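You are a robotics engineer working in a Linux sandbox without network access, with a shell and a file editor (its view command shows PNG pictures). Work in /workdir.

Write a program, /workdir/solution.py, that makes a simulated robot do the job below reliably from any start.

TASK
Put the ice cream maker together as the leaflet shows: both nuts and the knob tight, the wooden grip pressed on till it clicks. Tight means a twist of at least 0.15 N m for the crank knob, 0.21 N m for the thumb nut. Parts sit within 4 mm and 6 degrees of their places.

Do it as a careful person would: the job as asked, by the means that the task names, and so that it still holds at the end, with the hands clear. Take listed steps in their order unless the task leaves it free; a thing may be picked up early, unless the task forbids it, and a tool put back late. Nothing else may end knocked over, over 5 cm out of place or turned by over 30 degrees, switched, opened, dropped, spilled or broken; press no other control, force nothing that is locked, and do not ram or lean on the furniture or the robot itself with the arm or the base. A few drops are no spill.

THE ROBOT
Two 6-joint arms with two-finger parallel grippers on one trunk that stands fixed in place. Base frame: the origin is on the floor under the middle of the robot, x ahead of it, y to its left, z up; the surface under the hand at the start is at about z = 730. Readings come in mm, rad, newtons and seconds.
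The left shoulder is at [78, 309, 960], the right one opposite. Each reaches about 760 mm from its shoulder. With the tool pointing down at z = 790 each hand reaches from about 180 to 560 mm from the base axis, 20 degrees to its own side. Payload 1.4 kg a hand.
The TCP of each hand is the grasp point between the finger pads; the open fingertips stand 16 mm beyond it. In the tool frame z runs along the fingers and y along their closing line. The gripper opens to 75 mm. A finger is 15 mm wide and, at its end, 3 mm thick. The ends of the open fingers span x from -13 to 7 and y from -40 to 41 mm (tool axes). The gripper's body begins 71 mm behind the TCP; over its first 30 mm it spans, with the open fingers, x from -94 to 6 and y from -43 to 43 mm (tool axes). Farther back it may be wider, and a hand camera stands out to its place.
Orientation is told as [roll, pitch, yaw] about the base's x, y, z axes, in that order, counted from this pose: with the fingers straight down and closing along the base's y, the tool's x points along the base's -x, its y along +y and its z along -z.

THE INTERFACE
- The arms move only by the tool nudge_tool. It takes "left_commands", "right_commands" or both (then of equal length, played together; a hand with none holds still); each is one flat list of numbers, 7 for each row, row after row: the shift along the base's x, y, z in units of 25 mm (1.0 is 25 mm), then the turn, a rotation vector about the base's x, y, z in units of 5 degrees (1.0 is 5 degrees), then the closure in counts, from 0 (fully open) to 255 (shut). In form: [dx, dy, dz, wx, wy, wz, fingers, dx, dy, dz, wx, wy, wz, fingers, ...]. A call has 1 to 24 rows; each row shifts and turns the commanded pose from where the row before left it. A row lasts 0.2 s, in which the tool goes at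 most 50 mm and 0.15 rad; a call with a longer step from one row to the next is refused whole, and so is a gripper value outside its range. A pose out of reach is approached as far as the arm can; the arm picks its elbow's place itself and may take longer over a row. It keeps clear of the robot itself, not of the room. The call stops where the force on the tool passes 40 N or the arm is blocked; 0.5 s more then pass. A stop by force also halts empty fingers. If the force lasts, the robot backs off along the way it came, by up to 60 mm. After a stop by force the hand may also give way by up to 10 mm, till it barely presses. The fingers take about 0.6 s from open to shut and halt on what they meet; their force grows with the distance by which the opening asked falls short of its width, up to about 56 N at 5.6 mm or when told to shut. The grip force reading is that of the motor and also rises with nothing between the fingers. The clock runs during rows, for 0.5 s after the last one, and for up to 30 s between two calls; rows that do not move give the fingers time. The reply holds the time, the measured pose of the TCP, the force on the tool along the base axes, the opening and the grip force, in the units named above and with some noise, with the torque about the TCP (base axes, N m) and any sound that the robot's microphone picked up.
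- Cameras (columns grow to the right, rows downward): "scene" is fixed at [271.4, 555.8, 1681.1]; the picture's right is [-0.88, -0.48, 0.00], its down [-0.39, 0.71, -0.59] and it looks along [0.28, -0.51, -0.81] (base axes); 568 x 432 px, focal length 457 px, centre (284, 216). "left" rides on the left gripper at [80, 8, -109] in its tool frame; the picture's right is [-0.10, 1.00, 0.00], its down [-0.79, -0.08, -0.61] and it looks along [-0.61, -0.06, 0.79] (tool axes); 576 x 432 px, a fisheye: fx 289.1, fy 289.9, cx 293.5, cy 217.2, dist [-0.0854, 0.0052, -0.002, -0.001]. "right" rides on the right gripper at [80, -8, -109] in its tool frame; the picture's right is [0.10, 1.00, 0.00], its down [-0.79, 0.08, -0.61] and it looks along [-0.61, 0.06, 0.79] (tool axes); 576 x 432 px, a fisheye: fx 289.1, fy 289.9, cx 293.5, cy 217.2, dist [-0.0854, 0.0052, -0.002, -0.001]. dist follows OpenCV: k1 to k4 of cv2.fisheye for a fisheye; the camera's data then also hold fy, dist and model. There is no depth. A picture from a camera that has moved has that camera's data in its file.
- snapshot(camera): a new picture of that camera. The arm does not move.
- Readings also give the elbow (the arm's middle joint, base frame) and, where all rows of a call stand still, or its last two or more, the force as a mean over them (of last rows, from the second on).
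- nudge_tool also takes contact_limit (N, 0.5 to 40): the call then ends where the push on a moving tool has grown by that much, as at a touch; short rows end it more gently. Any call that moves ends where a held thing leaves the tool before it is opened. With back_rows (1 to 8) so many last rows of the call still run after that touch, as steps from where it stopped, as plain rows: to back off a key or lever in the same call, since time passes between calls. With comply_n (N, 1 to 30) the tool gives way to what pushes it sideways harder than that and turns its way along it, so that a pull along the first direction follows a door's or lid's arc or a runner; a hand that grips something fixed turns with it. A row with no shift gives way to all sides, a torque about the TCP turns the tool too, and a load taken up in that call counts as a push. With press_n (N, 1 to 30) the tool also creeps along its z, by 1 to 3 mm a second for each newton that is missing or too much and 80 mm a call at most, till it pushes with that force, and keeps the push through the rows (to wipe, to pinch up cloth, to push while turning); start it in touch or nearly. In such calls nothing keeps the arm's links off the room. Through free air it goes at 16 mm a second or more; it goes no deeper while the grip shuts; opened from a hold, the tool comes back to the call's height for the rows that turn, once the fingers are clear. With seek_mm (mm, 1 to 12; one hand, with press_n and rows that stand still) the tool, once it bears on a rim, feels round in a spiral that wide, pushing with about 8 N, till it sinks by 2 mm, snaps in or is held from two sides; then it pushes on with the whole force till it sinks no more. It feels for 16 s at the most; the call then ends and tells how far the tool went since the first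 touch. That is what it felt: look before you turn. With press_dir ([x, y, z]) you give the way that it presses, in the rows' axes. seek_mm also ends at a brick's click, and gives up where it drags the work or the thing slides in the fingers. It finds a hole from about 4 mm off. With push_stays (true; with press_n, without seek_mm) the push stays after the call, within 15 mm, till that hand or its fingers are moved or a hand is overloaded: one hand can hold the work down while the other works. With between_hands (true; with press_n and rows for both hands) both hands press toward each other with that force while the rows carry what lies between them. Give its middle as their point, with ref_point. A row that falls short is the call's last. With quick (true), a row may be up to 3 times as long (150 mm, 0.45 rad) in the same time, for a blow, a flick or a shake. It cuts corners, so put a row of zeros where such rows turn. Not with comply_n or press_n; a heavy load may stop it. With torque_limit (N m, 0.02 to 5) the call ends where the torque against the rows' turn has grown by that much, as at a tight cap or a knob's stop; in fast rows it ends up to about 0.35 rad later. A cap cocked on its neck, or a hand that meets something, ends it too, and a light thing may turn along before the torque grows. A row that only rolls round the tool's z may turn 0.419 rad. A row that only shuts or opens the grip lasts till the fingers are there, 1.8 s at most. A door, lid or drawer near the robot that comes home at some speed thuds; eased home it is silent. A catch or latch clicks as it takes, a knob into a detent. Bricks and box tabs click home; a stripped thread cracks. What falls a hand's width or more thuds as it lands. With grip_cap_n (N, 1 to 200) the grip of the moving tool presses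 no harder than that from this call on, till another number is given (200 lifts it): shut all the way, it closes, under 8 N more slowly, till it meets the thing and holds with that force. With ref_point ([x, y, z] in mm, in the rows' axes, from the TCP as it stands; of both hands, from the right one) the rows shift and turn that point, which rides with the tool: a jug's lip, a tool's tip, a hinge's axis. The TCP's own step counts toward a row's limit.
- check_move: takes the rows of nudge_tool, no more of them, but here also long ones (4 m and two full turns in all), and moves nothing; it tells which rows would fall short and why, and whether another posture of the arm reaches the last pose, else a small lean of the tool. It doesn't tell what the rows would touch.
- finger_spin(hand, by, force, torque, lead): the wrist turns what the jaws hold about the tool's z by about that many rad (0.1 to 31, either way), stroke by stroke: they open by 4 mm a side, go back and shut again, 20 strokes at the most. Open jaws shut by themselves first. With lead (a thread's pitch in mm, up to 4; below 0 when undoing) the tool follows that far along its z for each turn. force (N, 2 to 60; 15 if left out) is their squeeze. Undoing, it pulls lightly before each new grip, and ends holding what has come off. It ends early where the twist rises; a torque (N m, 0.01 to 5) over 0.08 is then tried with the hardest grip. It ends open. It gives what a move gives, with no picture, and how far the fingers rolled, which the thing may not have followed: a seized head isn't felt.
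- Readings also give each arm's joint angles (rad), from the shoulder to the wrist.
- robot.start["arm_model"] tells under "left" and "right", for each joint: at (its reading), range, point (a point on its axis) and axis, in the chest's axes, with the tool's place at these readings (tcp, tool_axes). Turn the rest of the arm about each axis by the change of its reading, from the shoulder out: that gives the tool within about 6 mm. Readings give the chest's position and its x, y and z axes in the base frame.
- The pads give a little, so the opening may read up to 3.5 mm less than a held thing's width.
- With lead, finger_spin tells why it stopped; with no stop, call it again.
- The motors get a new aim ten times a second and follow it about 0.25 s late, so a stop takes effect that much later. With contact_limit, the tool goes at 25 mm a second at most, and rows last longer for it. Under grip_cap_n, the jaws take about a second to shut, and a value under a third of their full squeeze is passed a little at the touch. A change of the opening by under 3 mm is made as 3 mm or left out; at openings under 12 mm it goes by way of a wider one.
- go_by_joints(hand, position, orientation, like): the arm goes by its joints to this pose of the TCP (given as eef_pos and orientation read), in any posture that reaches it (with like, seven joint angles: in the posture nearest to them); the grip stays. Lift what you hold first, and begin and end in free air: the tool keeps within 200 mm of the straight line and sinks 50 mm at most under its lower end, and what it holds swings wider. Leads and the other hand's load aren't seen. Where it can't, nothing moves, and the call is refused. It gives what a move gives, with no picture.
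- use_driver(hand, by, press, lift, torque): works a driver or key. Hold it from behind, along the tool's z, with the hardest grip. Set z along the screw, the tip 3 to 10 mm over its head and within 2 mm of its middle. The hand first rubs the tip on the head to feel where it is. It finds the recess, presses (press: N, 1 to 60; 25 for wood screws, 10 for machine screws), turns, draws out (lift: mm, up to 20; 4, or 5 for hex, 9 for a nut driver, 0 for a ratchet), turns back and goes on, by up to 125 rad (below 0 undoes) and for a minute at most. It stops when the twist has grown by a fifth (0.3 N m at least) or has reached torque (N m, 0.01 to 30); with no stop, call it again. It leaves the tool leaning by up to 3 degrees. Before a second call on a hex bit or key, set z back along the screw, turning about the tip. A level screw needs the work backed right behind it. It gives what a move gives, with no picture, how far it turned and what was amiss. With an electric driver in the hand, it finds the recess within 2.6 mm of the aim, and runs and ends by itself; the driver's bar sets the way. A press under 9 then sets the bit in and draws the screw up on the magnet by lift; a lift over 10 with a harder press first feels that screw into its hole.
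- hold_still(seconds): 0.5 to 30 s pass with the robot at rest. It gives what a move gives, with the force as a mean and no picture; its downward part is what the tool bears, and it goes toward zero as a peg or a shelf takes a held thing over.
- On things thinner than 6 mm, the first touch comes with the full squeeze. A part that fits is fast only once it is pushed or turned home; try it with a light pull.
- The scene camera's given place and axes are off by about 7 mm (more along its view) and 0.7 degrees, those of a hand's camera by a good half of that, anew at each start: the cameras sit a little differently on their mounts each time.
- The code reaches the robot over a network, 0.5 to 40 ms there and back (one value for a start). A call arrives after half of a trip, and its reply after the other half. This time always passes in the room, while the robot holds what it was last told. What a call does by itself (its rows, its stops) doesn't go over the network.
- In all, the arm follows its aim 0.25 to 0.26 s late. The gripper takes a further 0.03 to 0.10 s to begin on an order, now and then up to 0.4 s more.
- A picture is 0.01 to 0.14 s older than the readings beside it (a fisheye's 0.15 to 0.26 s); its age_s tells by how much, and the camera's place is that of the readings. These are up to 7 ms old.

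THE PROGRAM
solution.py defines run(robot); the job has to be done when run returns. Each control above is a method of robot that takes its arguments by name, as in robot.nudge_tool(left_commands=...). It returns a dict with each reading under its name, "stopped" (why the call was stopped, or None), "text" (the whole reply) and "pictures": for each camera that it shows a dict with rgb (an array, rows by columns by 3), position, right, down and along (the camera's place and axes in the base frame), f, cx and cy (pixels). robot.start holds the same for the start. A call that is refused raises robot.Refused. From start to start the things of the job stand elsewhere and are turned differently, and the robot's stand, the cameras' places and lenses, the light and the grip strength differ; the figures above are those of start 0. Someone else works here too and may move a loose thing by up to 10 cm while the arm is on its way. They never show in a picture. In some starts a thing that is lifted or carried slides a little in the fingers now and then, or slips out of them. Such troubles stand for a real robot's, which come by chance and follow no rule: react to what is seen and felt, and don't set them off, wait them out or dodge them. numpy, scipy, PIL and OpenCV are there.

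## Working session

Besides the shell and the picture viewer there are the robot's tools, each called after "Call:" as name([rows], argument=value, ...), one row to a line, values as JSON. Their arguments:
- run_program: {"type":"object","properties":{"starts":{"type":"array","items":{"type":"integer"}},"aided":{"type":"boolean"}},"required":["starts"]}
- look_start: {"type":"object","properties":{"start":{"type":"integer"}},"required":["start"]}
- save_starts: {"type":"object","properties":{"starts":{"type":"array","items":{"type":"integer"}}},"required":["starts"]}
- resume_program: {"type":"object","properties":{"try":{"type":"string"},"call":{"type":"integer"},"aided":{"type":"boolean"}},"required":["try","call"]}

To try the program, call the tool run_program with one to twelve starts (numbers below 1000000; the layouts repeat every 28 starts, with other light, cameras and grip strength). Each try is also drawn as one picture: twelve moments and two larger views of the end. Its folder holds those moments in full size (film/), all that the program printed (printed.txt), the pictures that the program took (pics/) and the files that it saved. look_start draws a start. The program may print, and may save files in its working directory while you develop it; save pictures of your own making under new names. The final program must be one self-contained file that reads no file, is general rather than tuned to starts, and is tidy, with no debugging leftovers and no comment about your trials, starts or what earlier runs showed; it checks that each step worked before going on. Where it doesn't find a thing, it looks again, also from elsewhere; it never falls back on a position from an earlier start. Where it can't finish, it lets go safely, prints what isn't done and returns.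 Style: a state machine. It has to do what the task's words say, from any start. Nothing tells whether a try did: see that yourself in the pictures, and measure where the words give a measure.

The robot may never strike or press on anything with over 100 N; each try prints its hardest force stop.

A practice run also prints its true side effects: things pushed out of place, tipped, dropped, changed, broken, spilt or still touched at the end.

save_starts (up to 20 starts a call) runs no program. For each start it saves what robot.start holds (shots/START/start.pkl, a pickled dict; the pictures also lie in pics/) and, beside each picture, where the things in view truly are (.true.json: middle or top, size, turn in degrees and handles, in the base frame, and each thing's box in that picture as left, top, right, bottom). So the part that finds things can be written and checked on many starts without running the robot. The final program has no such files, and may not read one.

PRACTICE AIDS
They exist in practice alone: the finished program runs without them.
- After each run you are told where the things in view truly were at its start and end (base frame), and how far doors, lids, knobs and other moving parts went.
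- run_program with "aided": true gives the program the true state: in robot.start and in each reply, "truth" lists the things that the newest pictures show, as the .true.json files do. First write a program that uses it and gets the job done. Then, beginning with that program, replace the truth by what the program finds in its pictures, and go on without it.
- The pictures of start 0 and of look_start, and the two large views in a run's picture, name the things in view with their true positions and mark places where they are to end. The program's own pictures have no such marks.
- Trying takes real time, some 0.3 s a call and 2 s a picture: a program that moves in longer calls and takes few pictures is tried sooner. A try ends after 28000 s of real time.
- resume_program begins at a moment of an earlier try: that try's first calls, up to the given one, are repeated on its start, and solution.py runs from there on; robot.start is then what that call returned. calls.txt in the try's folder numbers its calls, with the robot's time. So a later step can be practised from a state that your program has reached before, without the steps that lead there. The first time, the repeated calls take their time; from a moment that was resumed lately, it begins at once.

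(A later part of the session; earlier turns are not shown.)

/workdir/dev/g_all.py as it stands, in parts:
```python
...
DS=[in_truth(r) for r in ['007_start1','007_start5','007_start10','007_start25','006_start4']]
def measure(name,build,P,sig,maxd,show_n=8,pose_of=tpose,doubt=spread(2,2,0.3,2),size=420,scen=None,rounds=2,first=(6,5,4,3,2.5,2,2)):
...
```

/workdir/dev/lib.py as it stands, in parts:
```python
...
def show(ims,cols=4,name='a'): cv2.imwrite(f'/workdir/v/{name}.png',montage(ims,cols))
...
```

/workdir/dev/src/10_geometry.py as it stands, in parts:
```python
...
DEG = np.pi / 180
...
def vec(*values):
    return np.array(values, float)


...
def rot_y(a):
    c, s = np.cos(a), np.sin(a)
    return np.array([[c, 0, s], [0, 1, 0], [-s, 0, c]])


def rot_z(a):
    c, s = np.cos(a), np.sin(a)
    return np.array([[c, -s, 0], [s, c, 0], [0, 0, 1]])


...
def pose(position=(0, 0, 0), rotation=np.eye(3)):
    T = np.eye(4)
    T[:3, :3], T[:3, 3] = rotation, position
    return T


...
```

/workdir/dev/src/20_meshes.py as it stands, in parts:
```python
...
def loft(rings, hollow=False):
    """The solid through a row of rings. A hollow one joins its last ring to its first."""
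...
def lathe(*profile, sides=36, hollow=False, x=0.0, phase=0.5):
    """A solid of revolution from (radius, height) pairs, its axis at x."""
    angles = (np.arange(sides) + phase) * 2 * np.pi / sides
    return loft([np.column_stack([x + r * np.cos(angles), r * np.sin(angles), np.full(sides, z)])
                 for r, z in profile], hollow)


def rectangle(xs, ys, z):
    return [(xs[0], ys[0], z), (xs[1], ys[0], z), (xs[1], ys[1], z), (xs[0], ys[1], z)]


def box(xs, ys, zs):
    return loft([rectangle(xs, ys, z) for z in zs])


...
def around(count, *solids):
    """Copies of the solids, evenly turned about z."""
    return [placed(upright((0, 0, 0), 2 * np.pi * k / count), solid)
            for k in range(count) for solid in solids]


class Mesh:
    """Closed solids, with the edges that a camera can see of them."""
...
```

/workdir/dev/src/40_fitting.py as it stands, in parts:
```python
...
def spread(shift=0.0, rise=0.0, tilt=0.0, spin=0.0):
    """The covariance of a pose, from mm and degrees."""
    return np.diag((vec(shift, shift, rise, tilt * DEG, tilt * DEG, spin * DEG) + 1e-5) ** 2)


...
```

View /workdir/v/a.png

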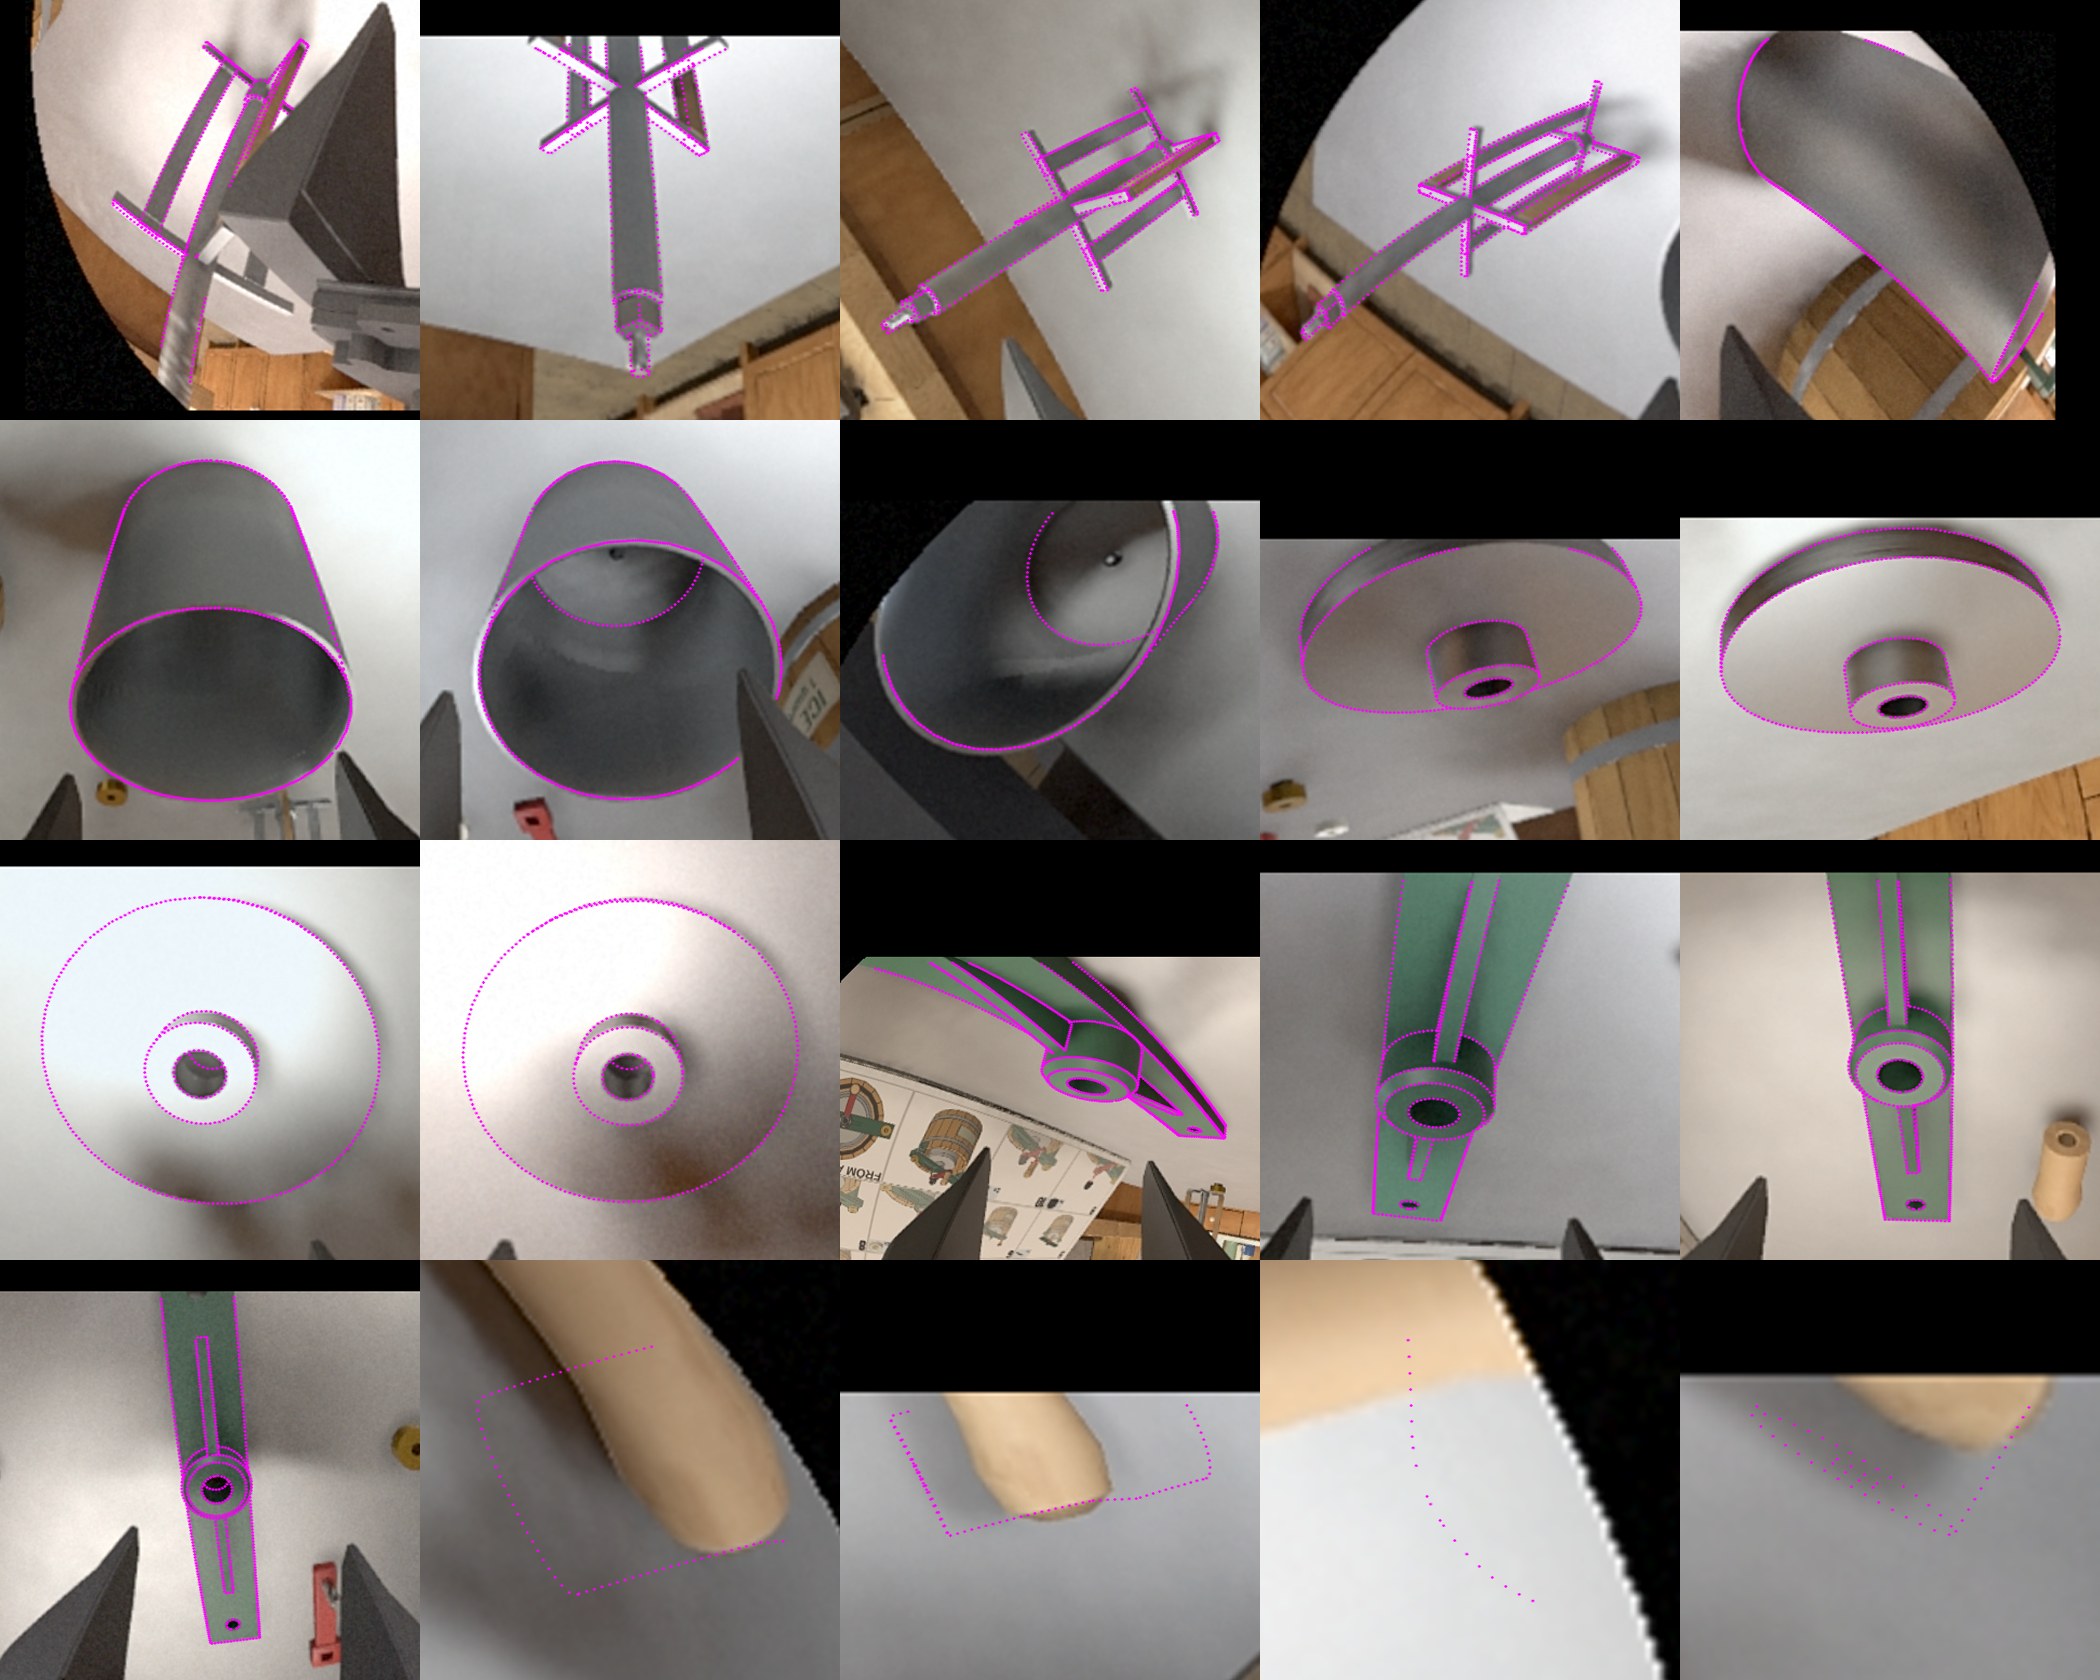

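```bash
cd /workdir/dev; cat >> g_all.py <<'E'
for P_,truth_,G_ in DS:
    b=vec(*[t for t in truth_ if t['name']=='white bushing'][0]['centre']); L_=pose(b,rot_y(-1.15*DEG))@pose(-b)
    for p in P_: p.tool,p.camera=L_@p.tool,L_@p.camera
E
cat > t2.py <<'E'
from g_all import *
I=[]
def go(name,b,P,maxd=230,sig={},**k):
    print(name); P,ims=measure(name,b,P,{'*':1.5,**sig},maxd,show_n=4,first=(3,2.5,2),**k); I.extend(ims)
R=spread(2,2,0.3,0); RY=spread(2,2,0.3,1)
sq=lambda *pr,**k: loft([rectangle((-a,a),(-a,a),z) for a,z in pr],**k)
go('dasher',lambda P:Mesh(lathe((P['hr'],0),(P['hr'],P['hz']),(P['r'],P['hz']),(P['r'],P['z0']),sides=24),sq((P['s'],P['z0']),(P['s'],P['z1']),(P['st'],P['z2'])),lathe((P['tr'],P['z2']),(P['tr'],P['h']),sides=24),
  *around(4,box((5,P['l']),(-P['w'],P['w']),(P['c0'],P['c1'])),box((5,P['l']),(-P['w'],P['w']),(0,P['b1']))),*around(2,box((P['x0'],P['l']),(-P['xw'],P['xw']),(P['b1'],P['c0'])),box((-P['yw'],P['yw']),(P['y0'],P['y1']),(P['b1'],P['c0'])))),
  dict(hr=8.5,hz=12,r=6.8,z0=201.5,s=4.5,z1=210.5,st=3,z2=214,tr=2.7,h=224,l=44.3,w=2.5,c0=107,c1=111,b1=4,x0=32.5,xw=2.5,yw=1.8,y0=20.4,y1=29.6),maxd=330,doubt=RY,sig=dict(h=0.01,st=0.2,z2=0.3,b1=0.2))
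go('cream can',lambda P:Mesh(lathe((P['r'],0),(P['r'],P['h']),(P['ri'],P['h']),(P['ri'],P['f']))),dict(r=50,h=145,ri=47.5,f=3),maxd=300,doubt=R,sig=dict(r=0.01))
def gp(t):
    return pose(t['centre'],rot_z(t['yaw']*DEG)@rot_y(t['tilt']*DEG))@pose((0,0,-26))
go('wooden grip',lambda P:Mesh(lathe((P['ri'],20),(P['ri'],0),(P['r0'],0),(P['r1'],P['z1']),(P['r2'],P['z2']),(P['r3'],P['h']))),dict(ri=4.2,r0=11,r1=11,z1=28,r2=13,z2=42,r3=11,h=52),doubt=spread(3,3,2,2),pose_of=gp,sig=dict(z1=4,z2=4))
def tub(P):
    return Mesh(lathe((P['r0'],0),(P['r1'],P['h']),(P['ri'],P['h']),(P['rf'],P['zf']),sides=18,phase=0),
      lathe((P['fo'],P['zf']),(P['fo'],P['fz']),(P['fi'],P['fz']),(P['fb'],P['zb']),(P['fb'],P['zf']),hollow=True),
      lathe((P['h1r'],P['h1a']),(P['h1r']+0.8,P['h1b']),(P['h1r']-3,P['h1b']),(P['h1r']-3,P['h1a']),hollow=True),
      lathe((P['h2r'],P['h2a']),(P['h2r']+0.8,P['h2b']),(P['h2r']-3,P['h2b']),(P['h2r']-3,P['h2a']),hollow=True),
      *around(2,loft([rectangle((P['e0'],x),(-P['ew'],P['ew']),z) for x,z in ((P['e1'],P['ez0']),(P['e1'],P['ez1']),(P['e2'],P['ez1']),(P['e2'],P['ez2']))]),
        lathe((P['sr'],P['ez2']),(P['sr'],P['sz']),x=P['sx'],sides=24)))
go('wooden tub',tub,dict(r0=85.5,r1=94.5,h=149.5,ri=83,rf=74,zf=12,fo=66,fz=34,fi=62,fb=51,zb=17,h1r=87.5,h1a=22,h1b=34,h2r=93,h2a=112,h2b=124,e0=93.2,e1=100.4,e2=123.6,ew=17.2,ez0=128.5,ez1=172,ez2=180,sr=3.9,sz=201,sx=108),maxd=380,doubt=RY,sig=dict(sz=0.01))
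show(I,4)
E
python3 t2.py
```

```text
dasher
support 0.58 hr=9.56(0.12) hz=14.13(0.25) r=6.80(0.02) z0=202.56(0.12) s=4.42(0.04) z1=211.92(0.35) st=3.21(0.08) z2=215.01(0.13) tr=2.69(0.05) h=224.00(0.01) l=44.12(0.05) w=2.62(0.02) c0=105.33(0.10) c1=110.27(0.09) b1=4.99(0.11) x0=32.66(0.06) xw=2.56(0.04) yw=1.22(0.05) y0=20.15(0.05) y1=29.87(0.05)
   2 0.61 [-1.93  3.66 -4.59] [-0.29 -0.14 -0.02]
   11 0.46 [-0.57  3.28  0.86] [-0.11 -0.11 -0.42]
   10 0.53 [-2.58 -2.44 -2.6 ] [-0.23  0.01  0.65]
   8 0.54 [-2.04  2.15 -3.73] [-0.31 -0.28  0.41]
   13 0.55 [-0.85 -0.02 -0.26] [ 0.04 -0.   -0.14]
support 0.58 hr=9.61(0.11) hz=14.27(0.24) r=6.79(0.02) z0=202.39(0.11) s=4.41(0.04) z1=211.82(0.34) st=3.18(0.08) z2=215.09(0.13) tr=2.69(0.05) h=224.00(0.01) l=44.08(0.05) w=2.64(0.02) c0=105.16(0.10) c1=110.10(0.09) b1=5.37(0.11) x0=32.62(0.06) xw=2.55(0.04) yw=1.16(0.05) y0=20.09(0.05) y1=29.85(0.05)
cream can
support 0.60 r=50.00(0.01) h=144.91(0.14) ri=47.88(0.02) f=0.39(0.26)
   5 0.60 [-1.62  3.59 -1.59] [-0.28  0.15 -0.  ]
   6 0.39 [-0.88  2.51  2.47] [-0.11 -0.52 -0.  ]
   4 0.54 [-1.94 -2.37 -1.38] [-0.23 -0.02  0.  ]
   4 0.47 [-1.84  1.8  -3.04] [-0.29 -0.14 -0.  ]
   3 0.55 [-0.7 -0.1  1.9] [-0.11 -0.05  0.  ]
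support 0.61 r=50.00(0.01) h=145.09(0.14) ri=47.89(0.02) f=0.33(0.26)
wooden grip
support 0.47 ri=3.81(0.40) r0=10.73(0.08) r1=11.21(0.06) z1=23.37(3.06) r2=11.02(0.07) z2=41.50(3.93) r3=11.01(0.05) h=51.14(0.12)
   9 0.47 [ 0.07 -0.52  0.68] [ 5.11  0.32 -0.83]
   4 0.46 [ 1.39 -2.12  4.6 ] [4.2  7.3  0.37]
   8 0.40 [ 1.24 -0.38  4.6 ] [ 3.31  6.97 -0.12]
   1 0.52 [ 3.95 -4.13 -1.31] [ 3.35  5.32 -0.09]
support 0.57 ri=3.34(0.38) r0=10.52(0.08) r1=12.13(0.07) z1=7.11(1.02) r2=10.85(0.06) z2=33.31(2.85) r3=11.03(0.05) h=50.21(0.11)
wooden tub
support 0.65 r0=85.14(0.08) r1=94.88(0.05) h=149.36(0.07) ri=83.13(0.05) rf=73.81(0.11) zf=11.23(0.30) fo=66.39(0.07) fz=33.23(0.18) fi=61.00(0.07) fb=51.11(0.11) zb=18.54(1.13) h1r=86.09(0.09) h1a=20.56(0.11) h1b=33.55(0.11) h2r=93.51(0.06) h2a=111.75(0.09) h2b=123.89(0.09) e0=93.53(0.07) e1=100.56(0.09) e2=123.68(0.08) ew=17.34(0.04) ez0=128.50(0.14) ez1=171.77(0.16) ez2=180.03(0.08) sr=3.00(0.05) sz=201.00(0.01) sx=107.96(0.09)
   11 0.63 [-1.49  3.11 -0.49] [-0.28  0.27  0.34]
   21 0.49 [0.74 2.41 2.58] [ 0.04 -0.35 -0.35]
   16 0.60 [-1.97 -1.6  -1.17] [-0.17  0.07  0.17]
   10 0.58 [-0.51  1.41 -1.06] [-0.46 -0.19  0.61]
   7 0.64 [-0.71 -0.28  0.2 ] [-0.07  0.1   0.56]
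support 0.66 r0=85.14(0.08) r1=94.98(0.05) h=149.30(0.07) ri=83.23(0.05) rf=73.83(0.11) zf=11.22(0.30) fo=66.42(0.07) fz=33.24(0.18) fi=61.03(0.07) fb=51.15(0.11) zb=19.32(1.11) h1r=85.76(0.09) h1a=20.44(0.11) h1b=33.50(0.12) h2r=93.60(0.07) h2a=111.70(0.09) h2b=123.84(0.09) e0=93.65(0.07) e1=100.62(0.09) e2=123.79(0.08) ew=17.36(0.04) ez0=128.43(0.15) ez1=171.71(0.16) ez2=179.97(0.08) sr=2.93(0.05) sz=201.00(0.01) sx=108.08(0.09)
```

View /workdir/v/a.png

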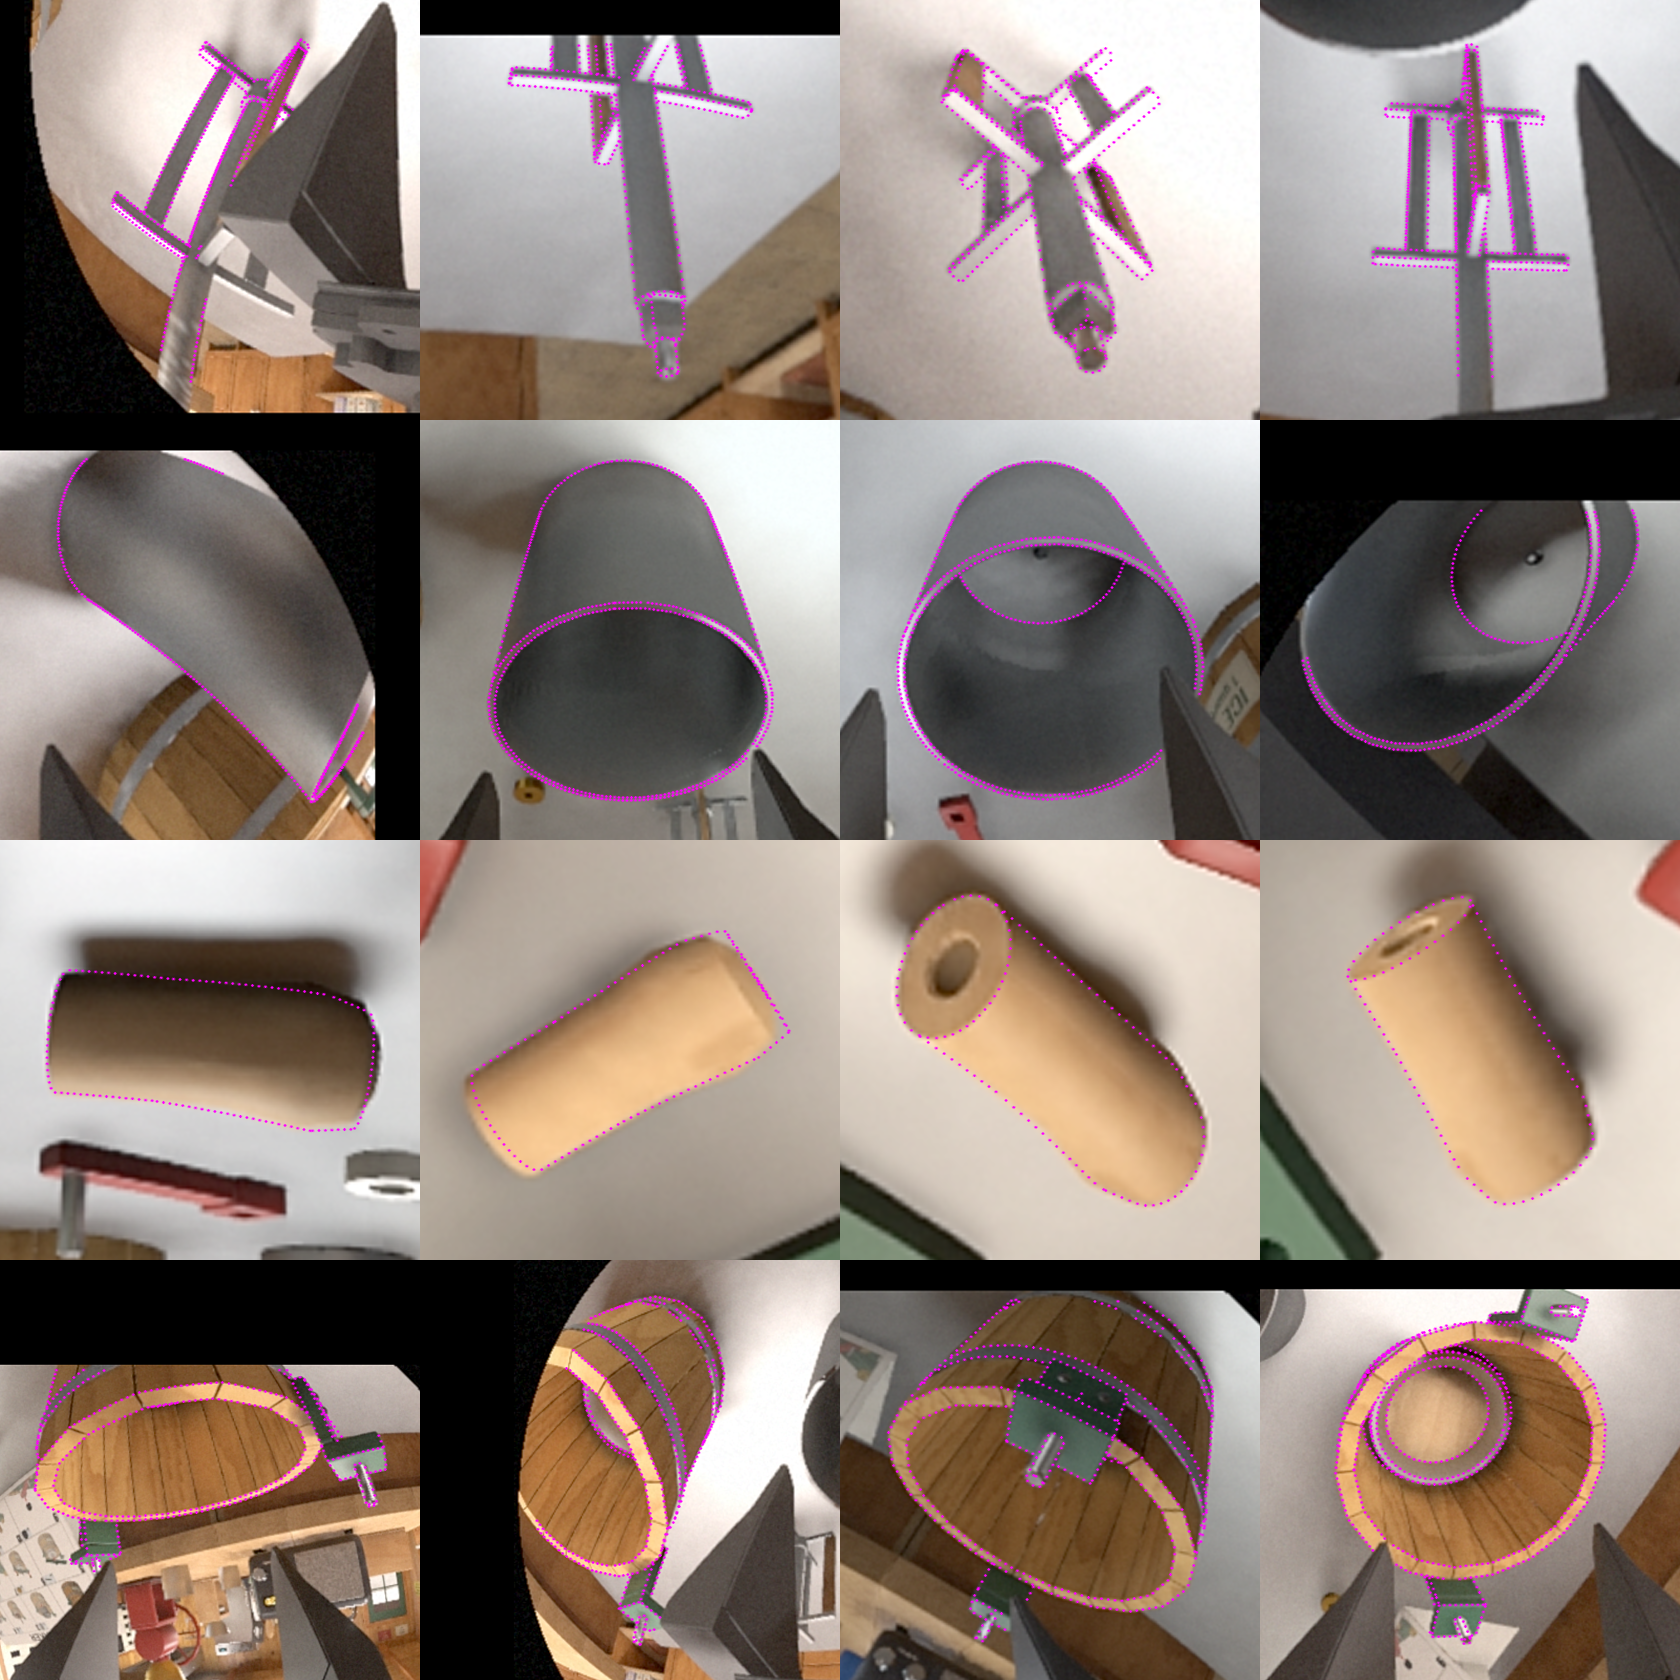

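```bash
cd /workdir; ls; ls dev dev/src; wc -l dev/src/*; cat dev/src/10_geometry.py dev/src/20_meshes.py dev/src/25_shapes.py
```

```text
__pycache__
dev
pics
runs
shots
solution.py
start0
v
dev:
b.sh
base0.py
camlib.py
design.py
e1.py
e2.py
e3.py
e4.py
e5.py
fit1.py
fit2.py
g_all.py
g_finger.py
k0.py
kin.py
lib.py
mont.py
sfm.py
src
t.py
t2.py
wrap.py
x_survey.py

dev/src:
10_geometry.py
20_meshes.py
25_shapes.py
30_pictures.py
40_fitting.py
50_calibration.py
60_arms.py
  212 dev/src/10_geometry.py
   91 dev/src/20_meshes.py
   13 dev/src/25_shapes.py
  100 dev/src/30_pictures.py
  105 dev/src/40_fitting.py
  119 dev/src/50_calibration.py
   94 dev/src/60_arms.py
  734 total
"""Puts the ice cream maker together as its leaflet shows.

The arms first calibrate themselves from the pictures of their hand cameras.
A state machine then fits one part after another. Each part is found in the
pictures, measured again in the fingers and checked in its place.

Units are mm, rad, N and s. A pose is a 4 x 4 matrix in the base frame.
"""
import itertools
from dataclasses import dataclass, field, replace
from functools import cached_property, lru_cache

import cv2
import numpy as np
from scipy import ndimage, sparse
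from scipy.linalg import block_diag
from scipy.sparse.csgraph import connected_components
from scipy.spatial.transform import Rotation

TABLE = 730.0
UP = np.array([0.0, 0.0, 1.0])
DEG = np.pi / 180


class Setback(Exception):
    """A step did not work out."""


# ---------------------------------------------------------------- geometry

def vec(*values):
    return np.array(values, float)


def length(v):
    return np.linalg.norm(v, axis=-1)


def unit(v):
    return v / np.maximum(length(v), 1e-9)[..., None]


def wrap(angle, period=2 * np.pi):
    return (angle + period / 2) % period - period / 2


def heading(angle):
    return vec(np.cos(angle), np.sin(angle), 0)


def bearing(v):
    return np.arctan2(v[1], v[0])


def rot_x(a):
    c, s = np.cos(a), np.sin(a)
    return np.array([[1, 0, 0], [0, c, -s], [0, s, c]])


def rot_y(a):
    c, s = np.cos(a), np.sin(a)
    return np.array([[c, 0, s], [0, 1, 0], [-s, 0, c]])


def rot_z(a):
    c, s = np.cos(a), np.sin(a)
    return np.array([[c, -s, 0], [s, c, 0], [0, 0, 1]])


def rot(rotation_vector):
    return cv2.Rodrigues(np.array(rotation_vector, float))[0]


def rotation_vector(matrix):
    return Rotation.from_matrix(matrix).as_rotvec()


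def skew(v):
    """The matrices of the cross product with v."""
    return np.cross(np.eye(3), v[..., None, :])


def pose(position=(0, 0, 0), rotation=np.eye(3)):
    T = np.eye(4)
    T[:3, :3], T[:3, 3] = rotation, position
    return T


def inverse(T):
    return pose(-T[:3, 3] @ T[:3, :3], T[:3, :3].T)


def apply(T, points):
    return np.asarray(points, float) @ T[:3, :3].T + T[:3, 3]


def moved(T, shift=(0, 0, 0), turn=(0, 0, 0)):
    """T shifted, and turned about its own origin, in the base's axes."""
    return pose(T[:3, 3] + shift, rot(turn) @ T[:3, :3])


def raised(T, height):
    return moved(T, UP * height)


def difference(goal, now):
    """The shift and the turn that bring the pose now to the goal."""
    return goal[:3, 3] - now[:3, 3], rotation_vector(goal[:3, :3] @ now[:3, :3].T)


def upright(position, yaw=0.0):
    return pose(position, rot_z(yaw))


def yaw_of(T):
    return bearing(T[:3, 0])


def tilt_of(T):
    return np.arccos(np.clip(T[2, 2], -1, 1))


def apart(a, b):
    """The level distance between two poses."""
    return length(a[:2, 3] - b[:2, 3])


FINGERS_DOWN = np.diag([-1.0, 1.0, -1.0])


def tool_axes(yaw, lean=0.0):
    """Fingers that point down and lean towards yaw, closing across it."""
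    return rot_z(yaw) @ rot_y(-lean) @ FINGERS_DOWN


# -------------------------------------------------------------- kinematics

JOINT_LOW = vec(-2.583, -1.536, 0.035, -1.536, 0.035, -2.059)
JOINT_HIGH = vec(3.019, 2.059, 3.054, 1.536, 3.107, 2.059)
UPPER_ARM, WRIST_LINK = 264.0, 74.0
FOREARM = vec(-60, 0, 245)
WRIST_TO_TCP = vec(44, 0, 166.3)


def arm_base(side):
    return vec(60, 300 * side, 960)


def chain(side, q):
    """The tool's pose, a point on each joint's axis, and these axes."""
    base, turret = arm_base(side), rot_z(-side * q[0])
    shoulder = base + 20 * turret[:, 0]
    elbow = shoulder + UPPER_ARM * (turret @ rot_y(q[1]))[:, 2]
    wrist = elbow + turret @ rot_y(q[1] + q[2]) @ FOREARM
    link = turret @ rot_y(q[1] + q[2] + q[3])
    centre = wrist + WRIST_LINK * link[:, 2]
    hand = link @ rot_x(-side * (q[4] - np.pi / 2)) @ rot_z(-side * q[5])
    points = np.array([base, shoulder, elbow, wrist, centre, centre])
    axes = np.array([-side * UP, *[turret[:, 1]] * 3, -side * link[:, 0], -side * hand[:, 2]])
    return pose(centre + hand @ WRIST_TO_TCP, hand), points, axes


def forward(side, q):
    return chain(side, q)[0]


def inverse_kinematics(side, T):
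    """The joint angles with the elbow up, or None beyond the arm's length."""
    centre = apply(T, -WRIST_TO_TCP) - arm_base(side)
    azimuth = bearing(centre)
    hand = rot_z(-azimuth) @ T[:3, :3]
    pitch = np.arctan2(hand[0, 2], hand[2, 2]) % (2 * np.pi)
    swing = -np.arcsin(np.clip(hand[1, 2], -1, 1))
    roll = bearing((rot_x(-swing) @ rot_y(-pitch) @ hand)[:, 0])
    out = np.hypot(*centre[:2]) - 20 - WRIST_LINK * np.sin(pitch)
    up = centre[2] - WRIST_LINK * np.cos(pitch)
    fore = np.hypot(FOREARM[0], FOREARM[2])
    cosine = (out ** 2 + up ** 2 - UPPER_ARM ** 2 - fore ** 2) / (2 * UPPER_ARM * fore)
    if abs(cosine) > 1:
        return None
    bend = np.arccos(cosine)
    shoulder = np.arctan2(out, up) - np.arctan2(fore * np.sin(bend), UPPER_ARM + fore * cosine)
    elbow = bend + np.arctan2(-FOREARM[0], FOREARM[2])
    return vec(-side * azimuth, shoulder, elbow, pitch - shoulder - elbow,
               np.pi / 2 - side * swing, -side * roll)


def jacobian(side, q, point):
    """The shift of a point on the hand, and its turn, for each joint."""
    _, points, axes = chain(side, q)
    return np.vstack([np.cross(axes, point - points).T, axes.T])


def sag(side, q, lag=np.zeros(6)):
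    """How far the links stand from the motors by flex and by the gears' play."""
    T, points, axes = chain(side, q)
    centres = np.array([points[1], *(points[1:4] + points[2:5]) / 2, points[4],
                        apply(T, (-44, 0, -100))])
    weights = 9.81e-3 * vec(0, 1.2, 1.0, 0.4, 0.35, 0.7)
    carried = np.cumsum(weights[::-1])[::-1]
    lever = np.cumsum((weights[:, None] * centres)[::-1], 0)[::-1] - carried[:, None] * points
    torque = lever[:, 0] * axes[:, 1] - lever[:, 1] * axes[:, 0]
    loaded = np.tanh(torque / 0.05)
    return DEG * (vec(0, 0.04, 0, 0.37, 0.7, 0) * torque + vec(0, 0, 0, 0.15, 0.11, 0) * loaded
                  + vec(0.16, 0, 0, 0.14, 0.08, 0.07) * np.tanh(lag / 0.003) * (1 - loaded ** 2))


def nominal_mount(side):
    """The hand camera's pose in the tool frame: x right, y down, z along."""
    along = unit(vec(-0.6082, -0.0597 * side, 0.7914))
    down = unit(np.cross(along, vec(-0.0976 * side, 0.9952, 0)))
    return pose((80.1, 7.85 * side, -109.3), np.column_stack([np.cross(down, along), down, along]))


# ------------------------------------------------------------------ meshes

def loft(rings, hollow=False):
    """The solid through a row of rings. A hollow one joins its last ring to its first."""
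    rings = np.array(rings, float)
    if not hollow:
        middles = rings[[0, -1]].mean(1, keepdims=True)
        ends = middles + 1e-4 * (rings[[0, -1]] - middles)
        rings = np.concatenate([ends[:1], rings, ends[1:]])
    a = np.arange(rings.size // 3).reshape(rings.shape[:2])
    b, d = np.roll(a, -1, 1), np.roll(a, -1, 0)
    c = np.roll(b, -1, 0)
    faces = np.concatenate([np.stack([a, b, c], -1), np.stack([a, c, d], -1)]).reshape(-1, 3)
    vertices = rings.reshape(-1, 3)
    return vertices, faces if np.linalg.det(vertices[faces]).sum() > 0 else faces[:, ::-1]


def lathe(*profile, sides=36, hollow=False, x=0.0, phase=0.5):
    """A solid of revolution from (radius, height) pairs, its axis at x."""
    angles = (np.arange(sides) + phase) * 2 * np.pi / sides
    return loft([np.column_stack([x + r * np.cos(angles), r * np.sin(angles), np.full(sides, z)])
                 for r, z in profile], hollow)


def rectangle(xs, ys, z):
    return [(xs[0], ys[0], z), (xs[1], ys[0], z), (xs[1], ys[1], z), (xs[0], ys[1], z)]


def box(xs, ys, zs):
    return loft([rectangle(xs, ys, z) for z in zs])


def placed(T, solid):
    return apply(T, solid[0]), solid[1]


def around(count, *solids):
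    """Copies of the solids, evenly turned about z."""
    return [placed(upright((0, 0, 0), 2 * np.pi * k / count), solid)
            for k in range(count) for solid in solids]


class Mesh:
    """Closed solids, with the edges that a camera can see of them."""

    def __init__(self, *solids):
        starts = np.cumsum([0] + [len(vertices) for vertices, _ in solids])
        self.vertices = np.vstack([vertices for vertices, _ in solids])
        faces = np.vstack([faces + start for (_, faces), start in zip(solids, starts)])
        corners = self.vertices[faces]
        normals = np.cross(corners[:, 1] - corners[:, 0], corners[:, 2] - corners[:, 0])
        real = length(normals) > 0.05
        self.normals = unit(normals)
        self.levels = (self.normals * corners[:, 0]).sum(1)
        self.corners, self.real = corners, real
        sides = np.sort(np.stack([faces, np.roll(faces, 1, 1)], -1).reshape(-1, 2), 1)
        order = np.lexsort(sides.T)
        edges, beside = sides[order[::2]], order.reshape(-1, 2) // 3
        keep = real[beside].all(1)
        self.edges, self.beside = edges[keep], beside[keep]
        self.sharp = self.normals[self.beside].prod(1).sum(1) < np.cos(38 * DEG)

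    def facing(self, eye):
        return self.normals @ eye > self.levels

    def outline(self, eye, step, most):
        """Points on the creases and contours seen from the eye, and their directions."""
        front = self.facing(eye)[self.beside]
        edges = self.edges[(front[:, 0] != front[:, 1]) | (self.sharp & front.any(1))]
        a, b = self.vertices[edges[:, 0]], self.vertices[edges[:, 1]]
        spans = np.r_[0, np.cumsum(length(unit(a - eye) - unit(b - eye)))]
        count = int(np.clip(spans[-1] / step, 1, most))
        at = np.interp((np.arange(count) + 0.5) / count * spans[-1], spans, np.arange(len(spans)))
        index = at.astype(int)
        return a[index] + (at - index)[:, None] * (b - a)[index], unit(b - a)[index]

    def hides(self, eye, points):
        """Which of the points lie behind this mesh."""
        front = self.facing(eye) & self.real
        corners = (self.corners[front] - eye).astype(np.float32)
        rays = (points - eye).astype(np.float32)
        walls = np.cross(corners, np.roll(corners, 1, 1))
        within = (rays @ walls[:, 0].T >= 0) & (rays @ walls[:, 1].T >= 0)
        ray, face = np.nonzero(within & (rays @ walls[:, 2].T >= 0))
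        normals = self.normals[front][face]
        share = (normals * corners[face, 0]).sum(1) / np.minimum((normals * rays[ray]).sum(1), -1e-6)
        hidden = np.zeros(len(points), bool)
        hidden[ray[(1 - share) * length(rays[ray]) > 1.0]] = True
        return hidden


# ------------------------------------------------------------------ shapes

FINGER_SECTIONS = [(15.7, -5.8, 0, 2.85), (-10.7, -29.5, 0.9, 7.45),
                   (-49.2, -62, 3.25, 23.4), (-66, -90, 4, 23.5)]
PALM = Mesh(box((-94, 7), (-62, 62), (-80, -58)), box((-72, -14), (-30, 30), (-150, -80)))


@lru_cache(None)
def fingers(opening):
    return Mesh(*[loft([rectangle((back, 6), side * (opening / 2 + vec(inner, outer)), z)
                        for z, back, inner, outer in FINGER_SECTIONS]) for side in (1, -1)])
```

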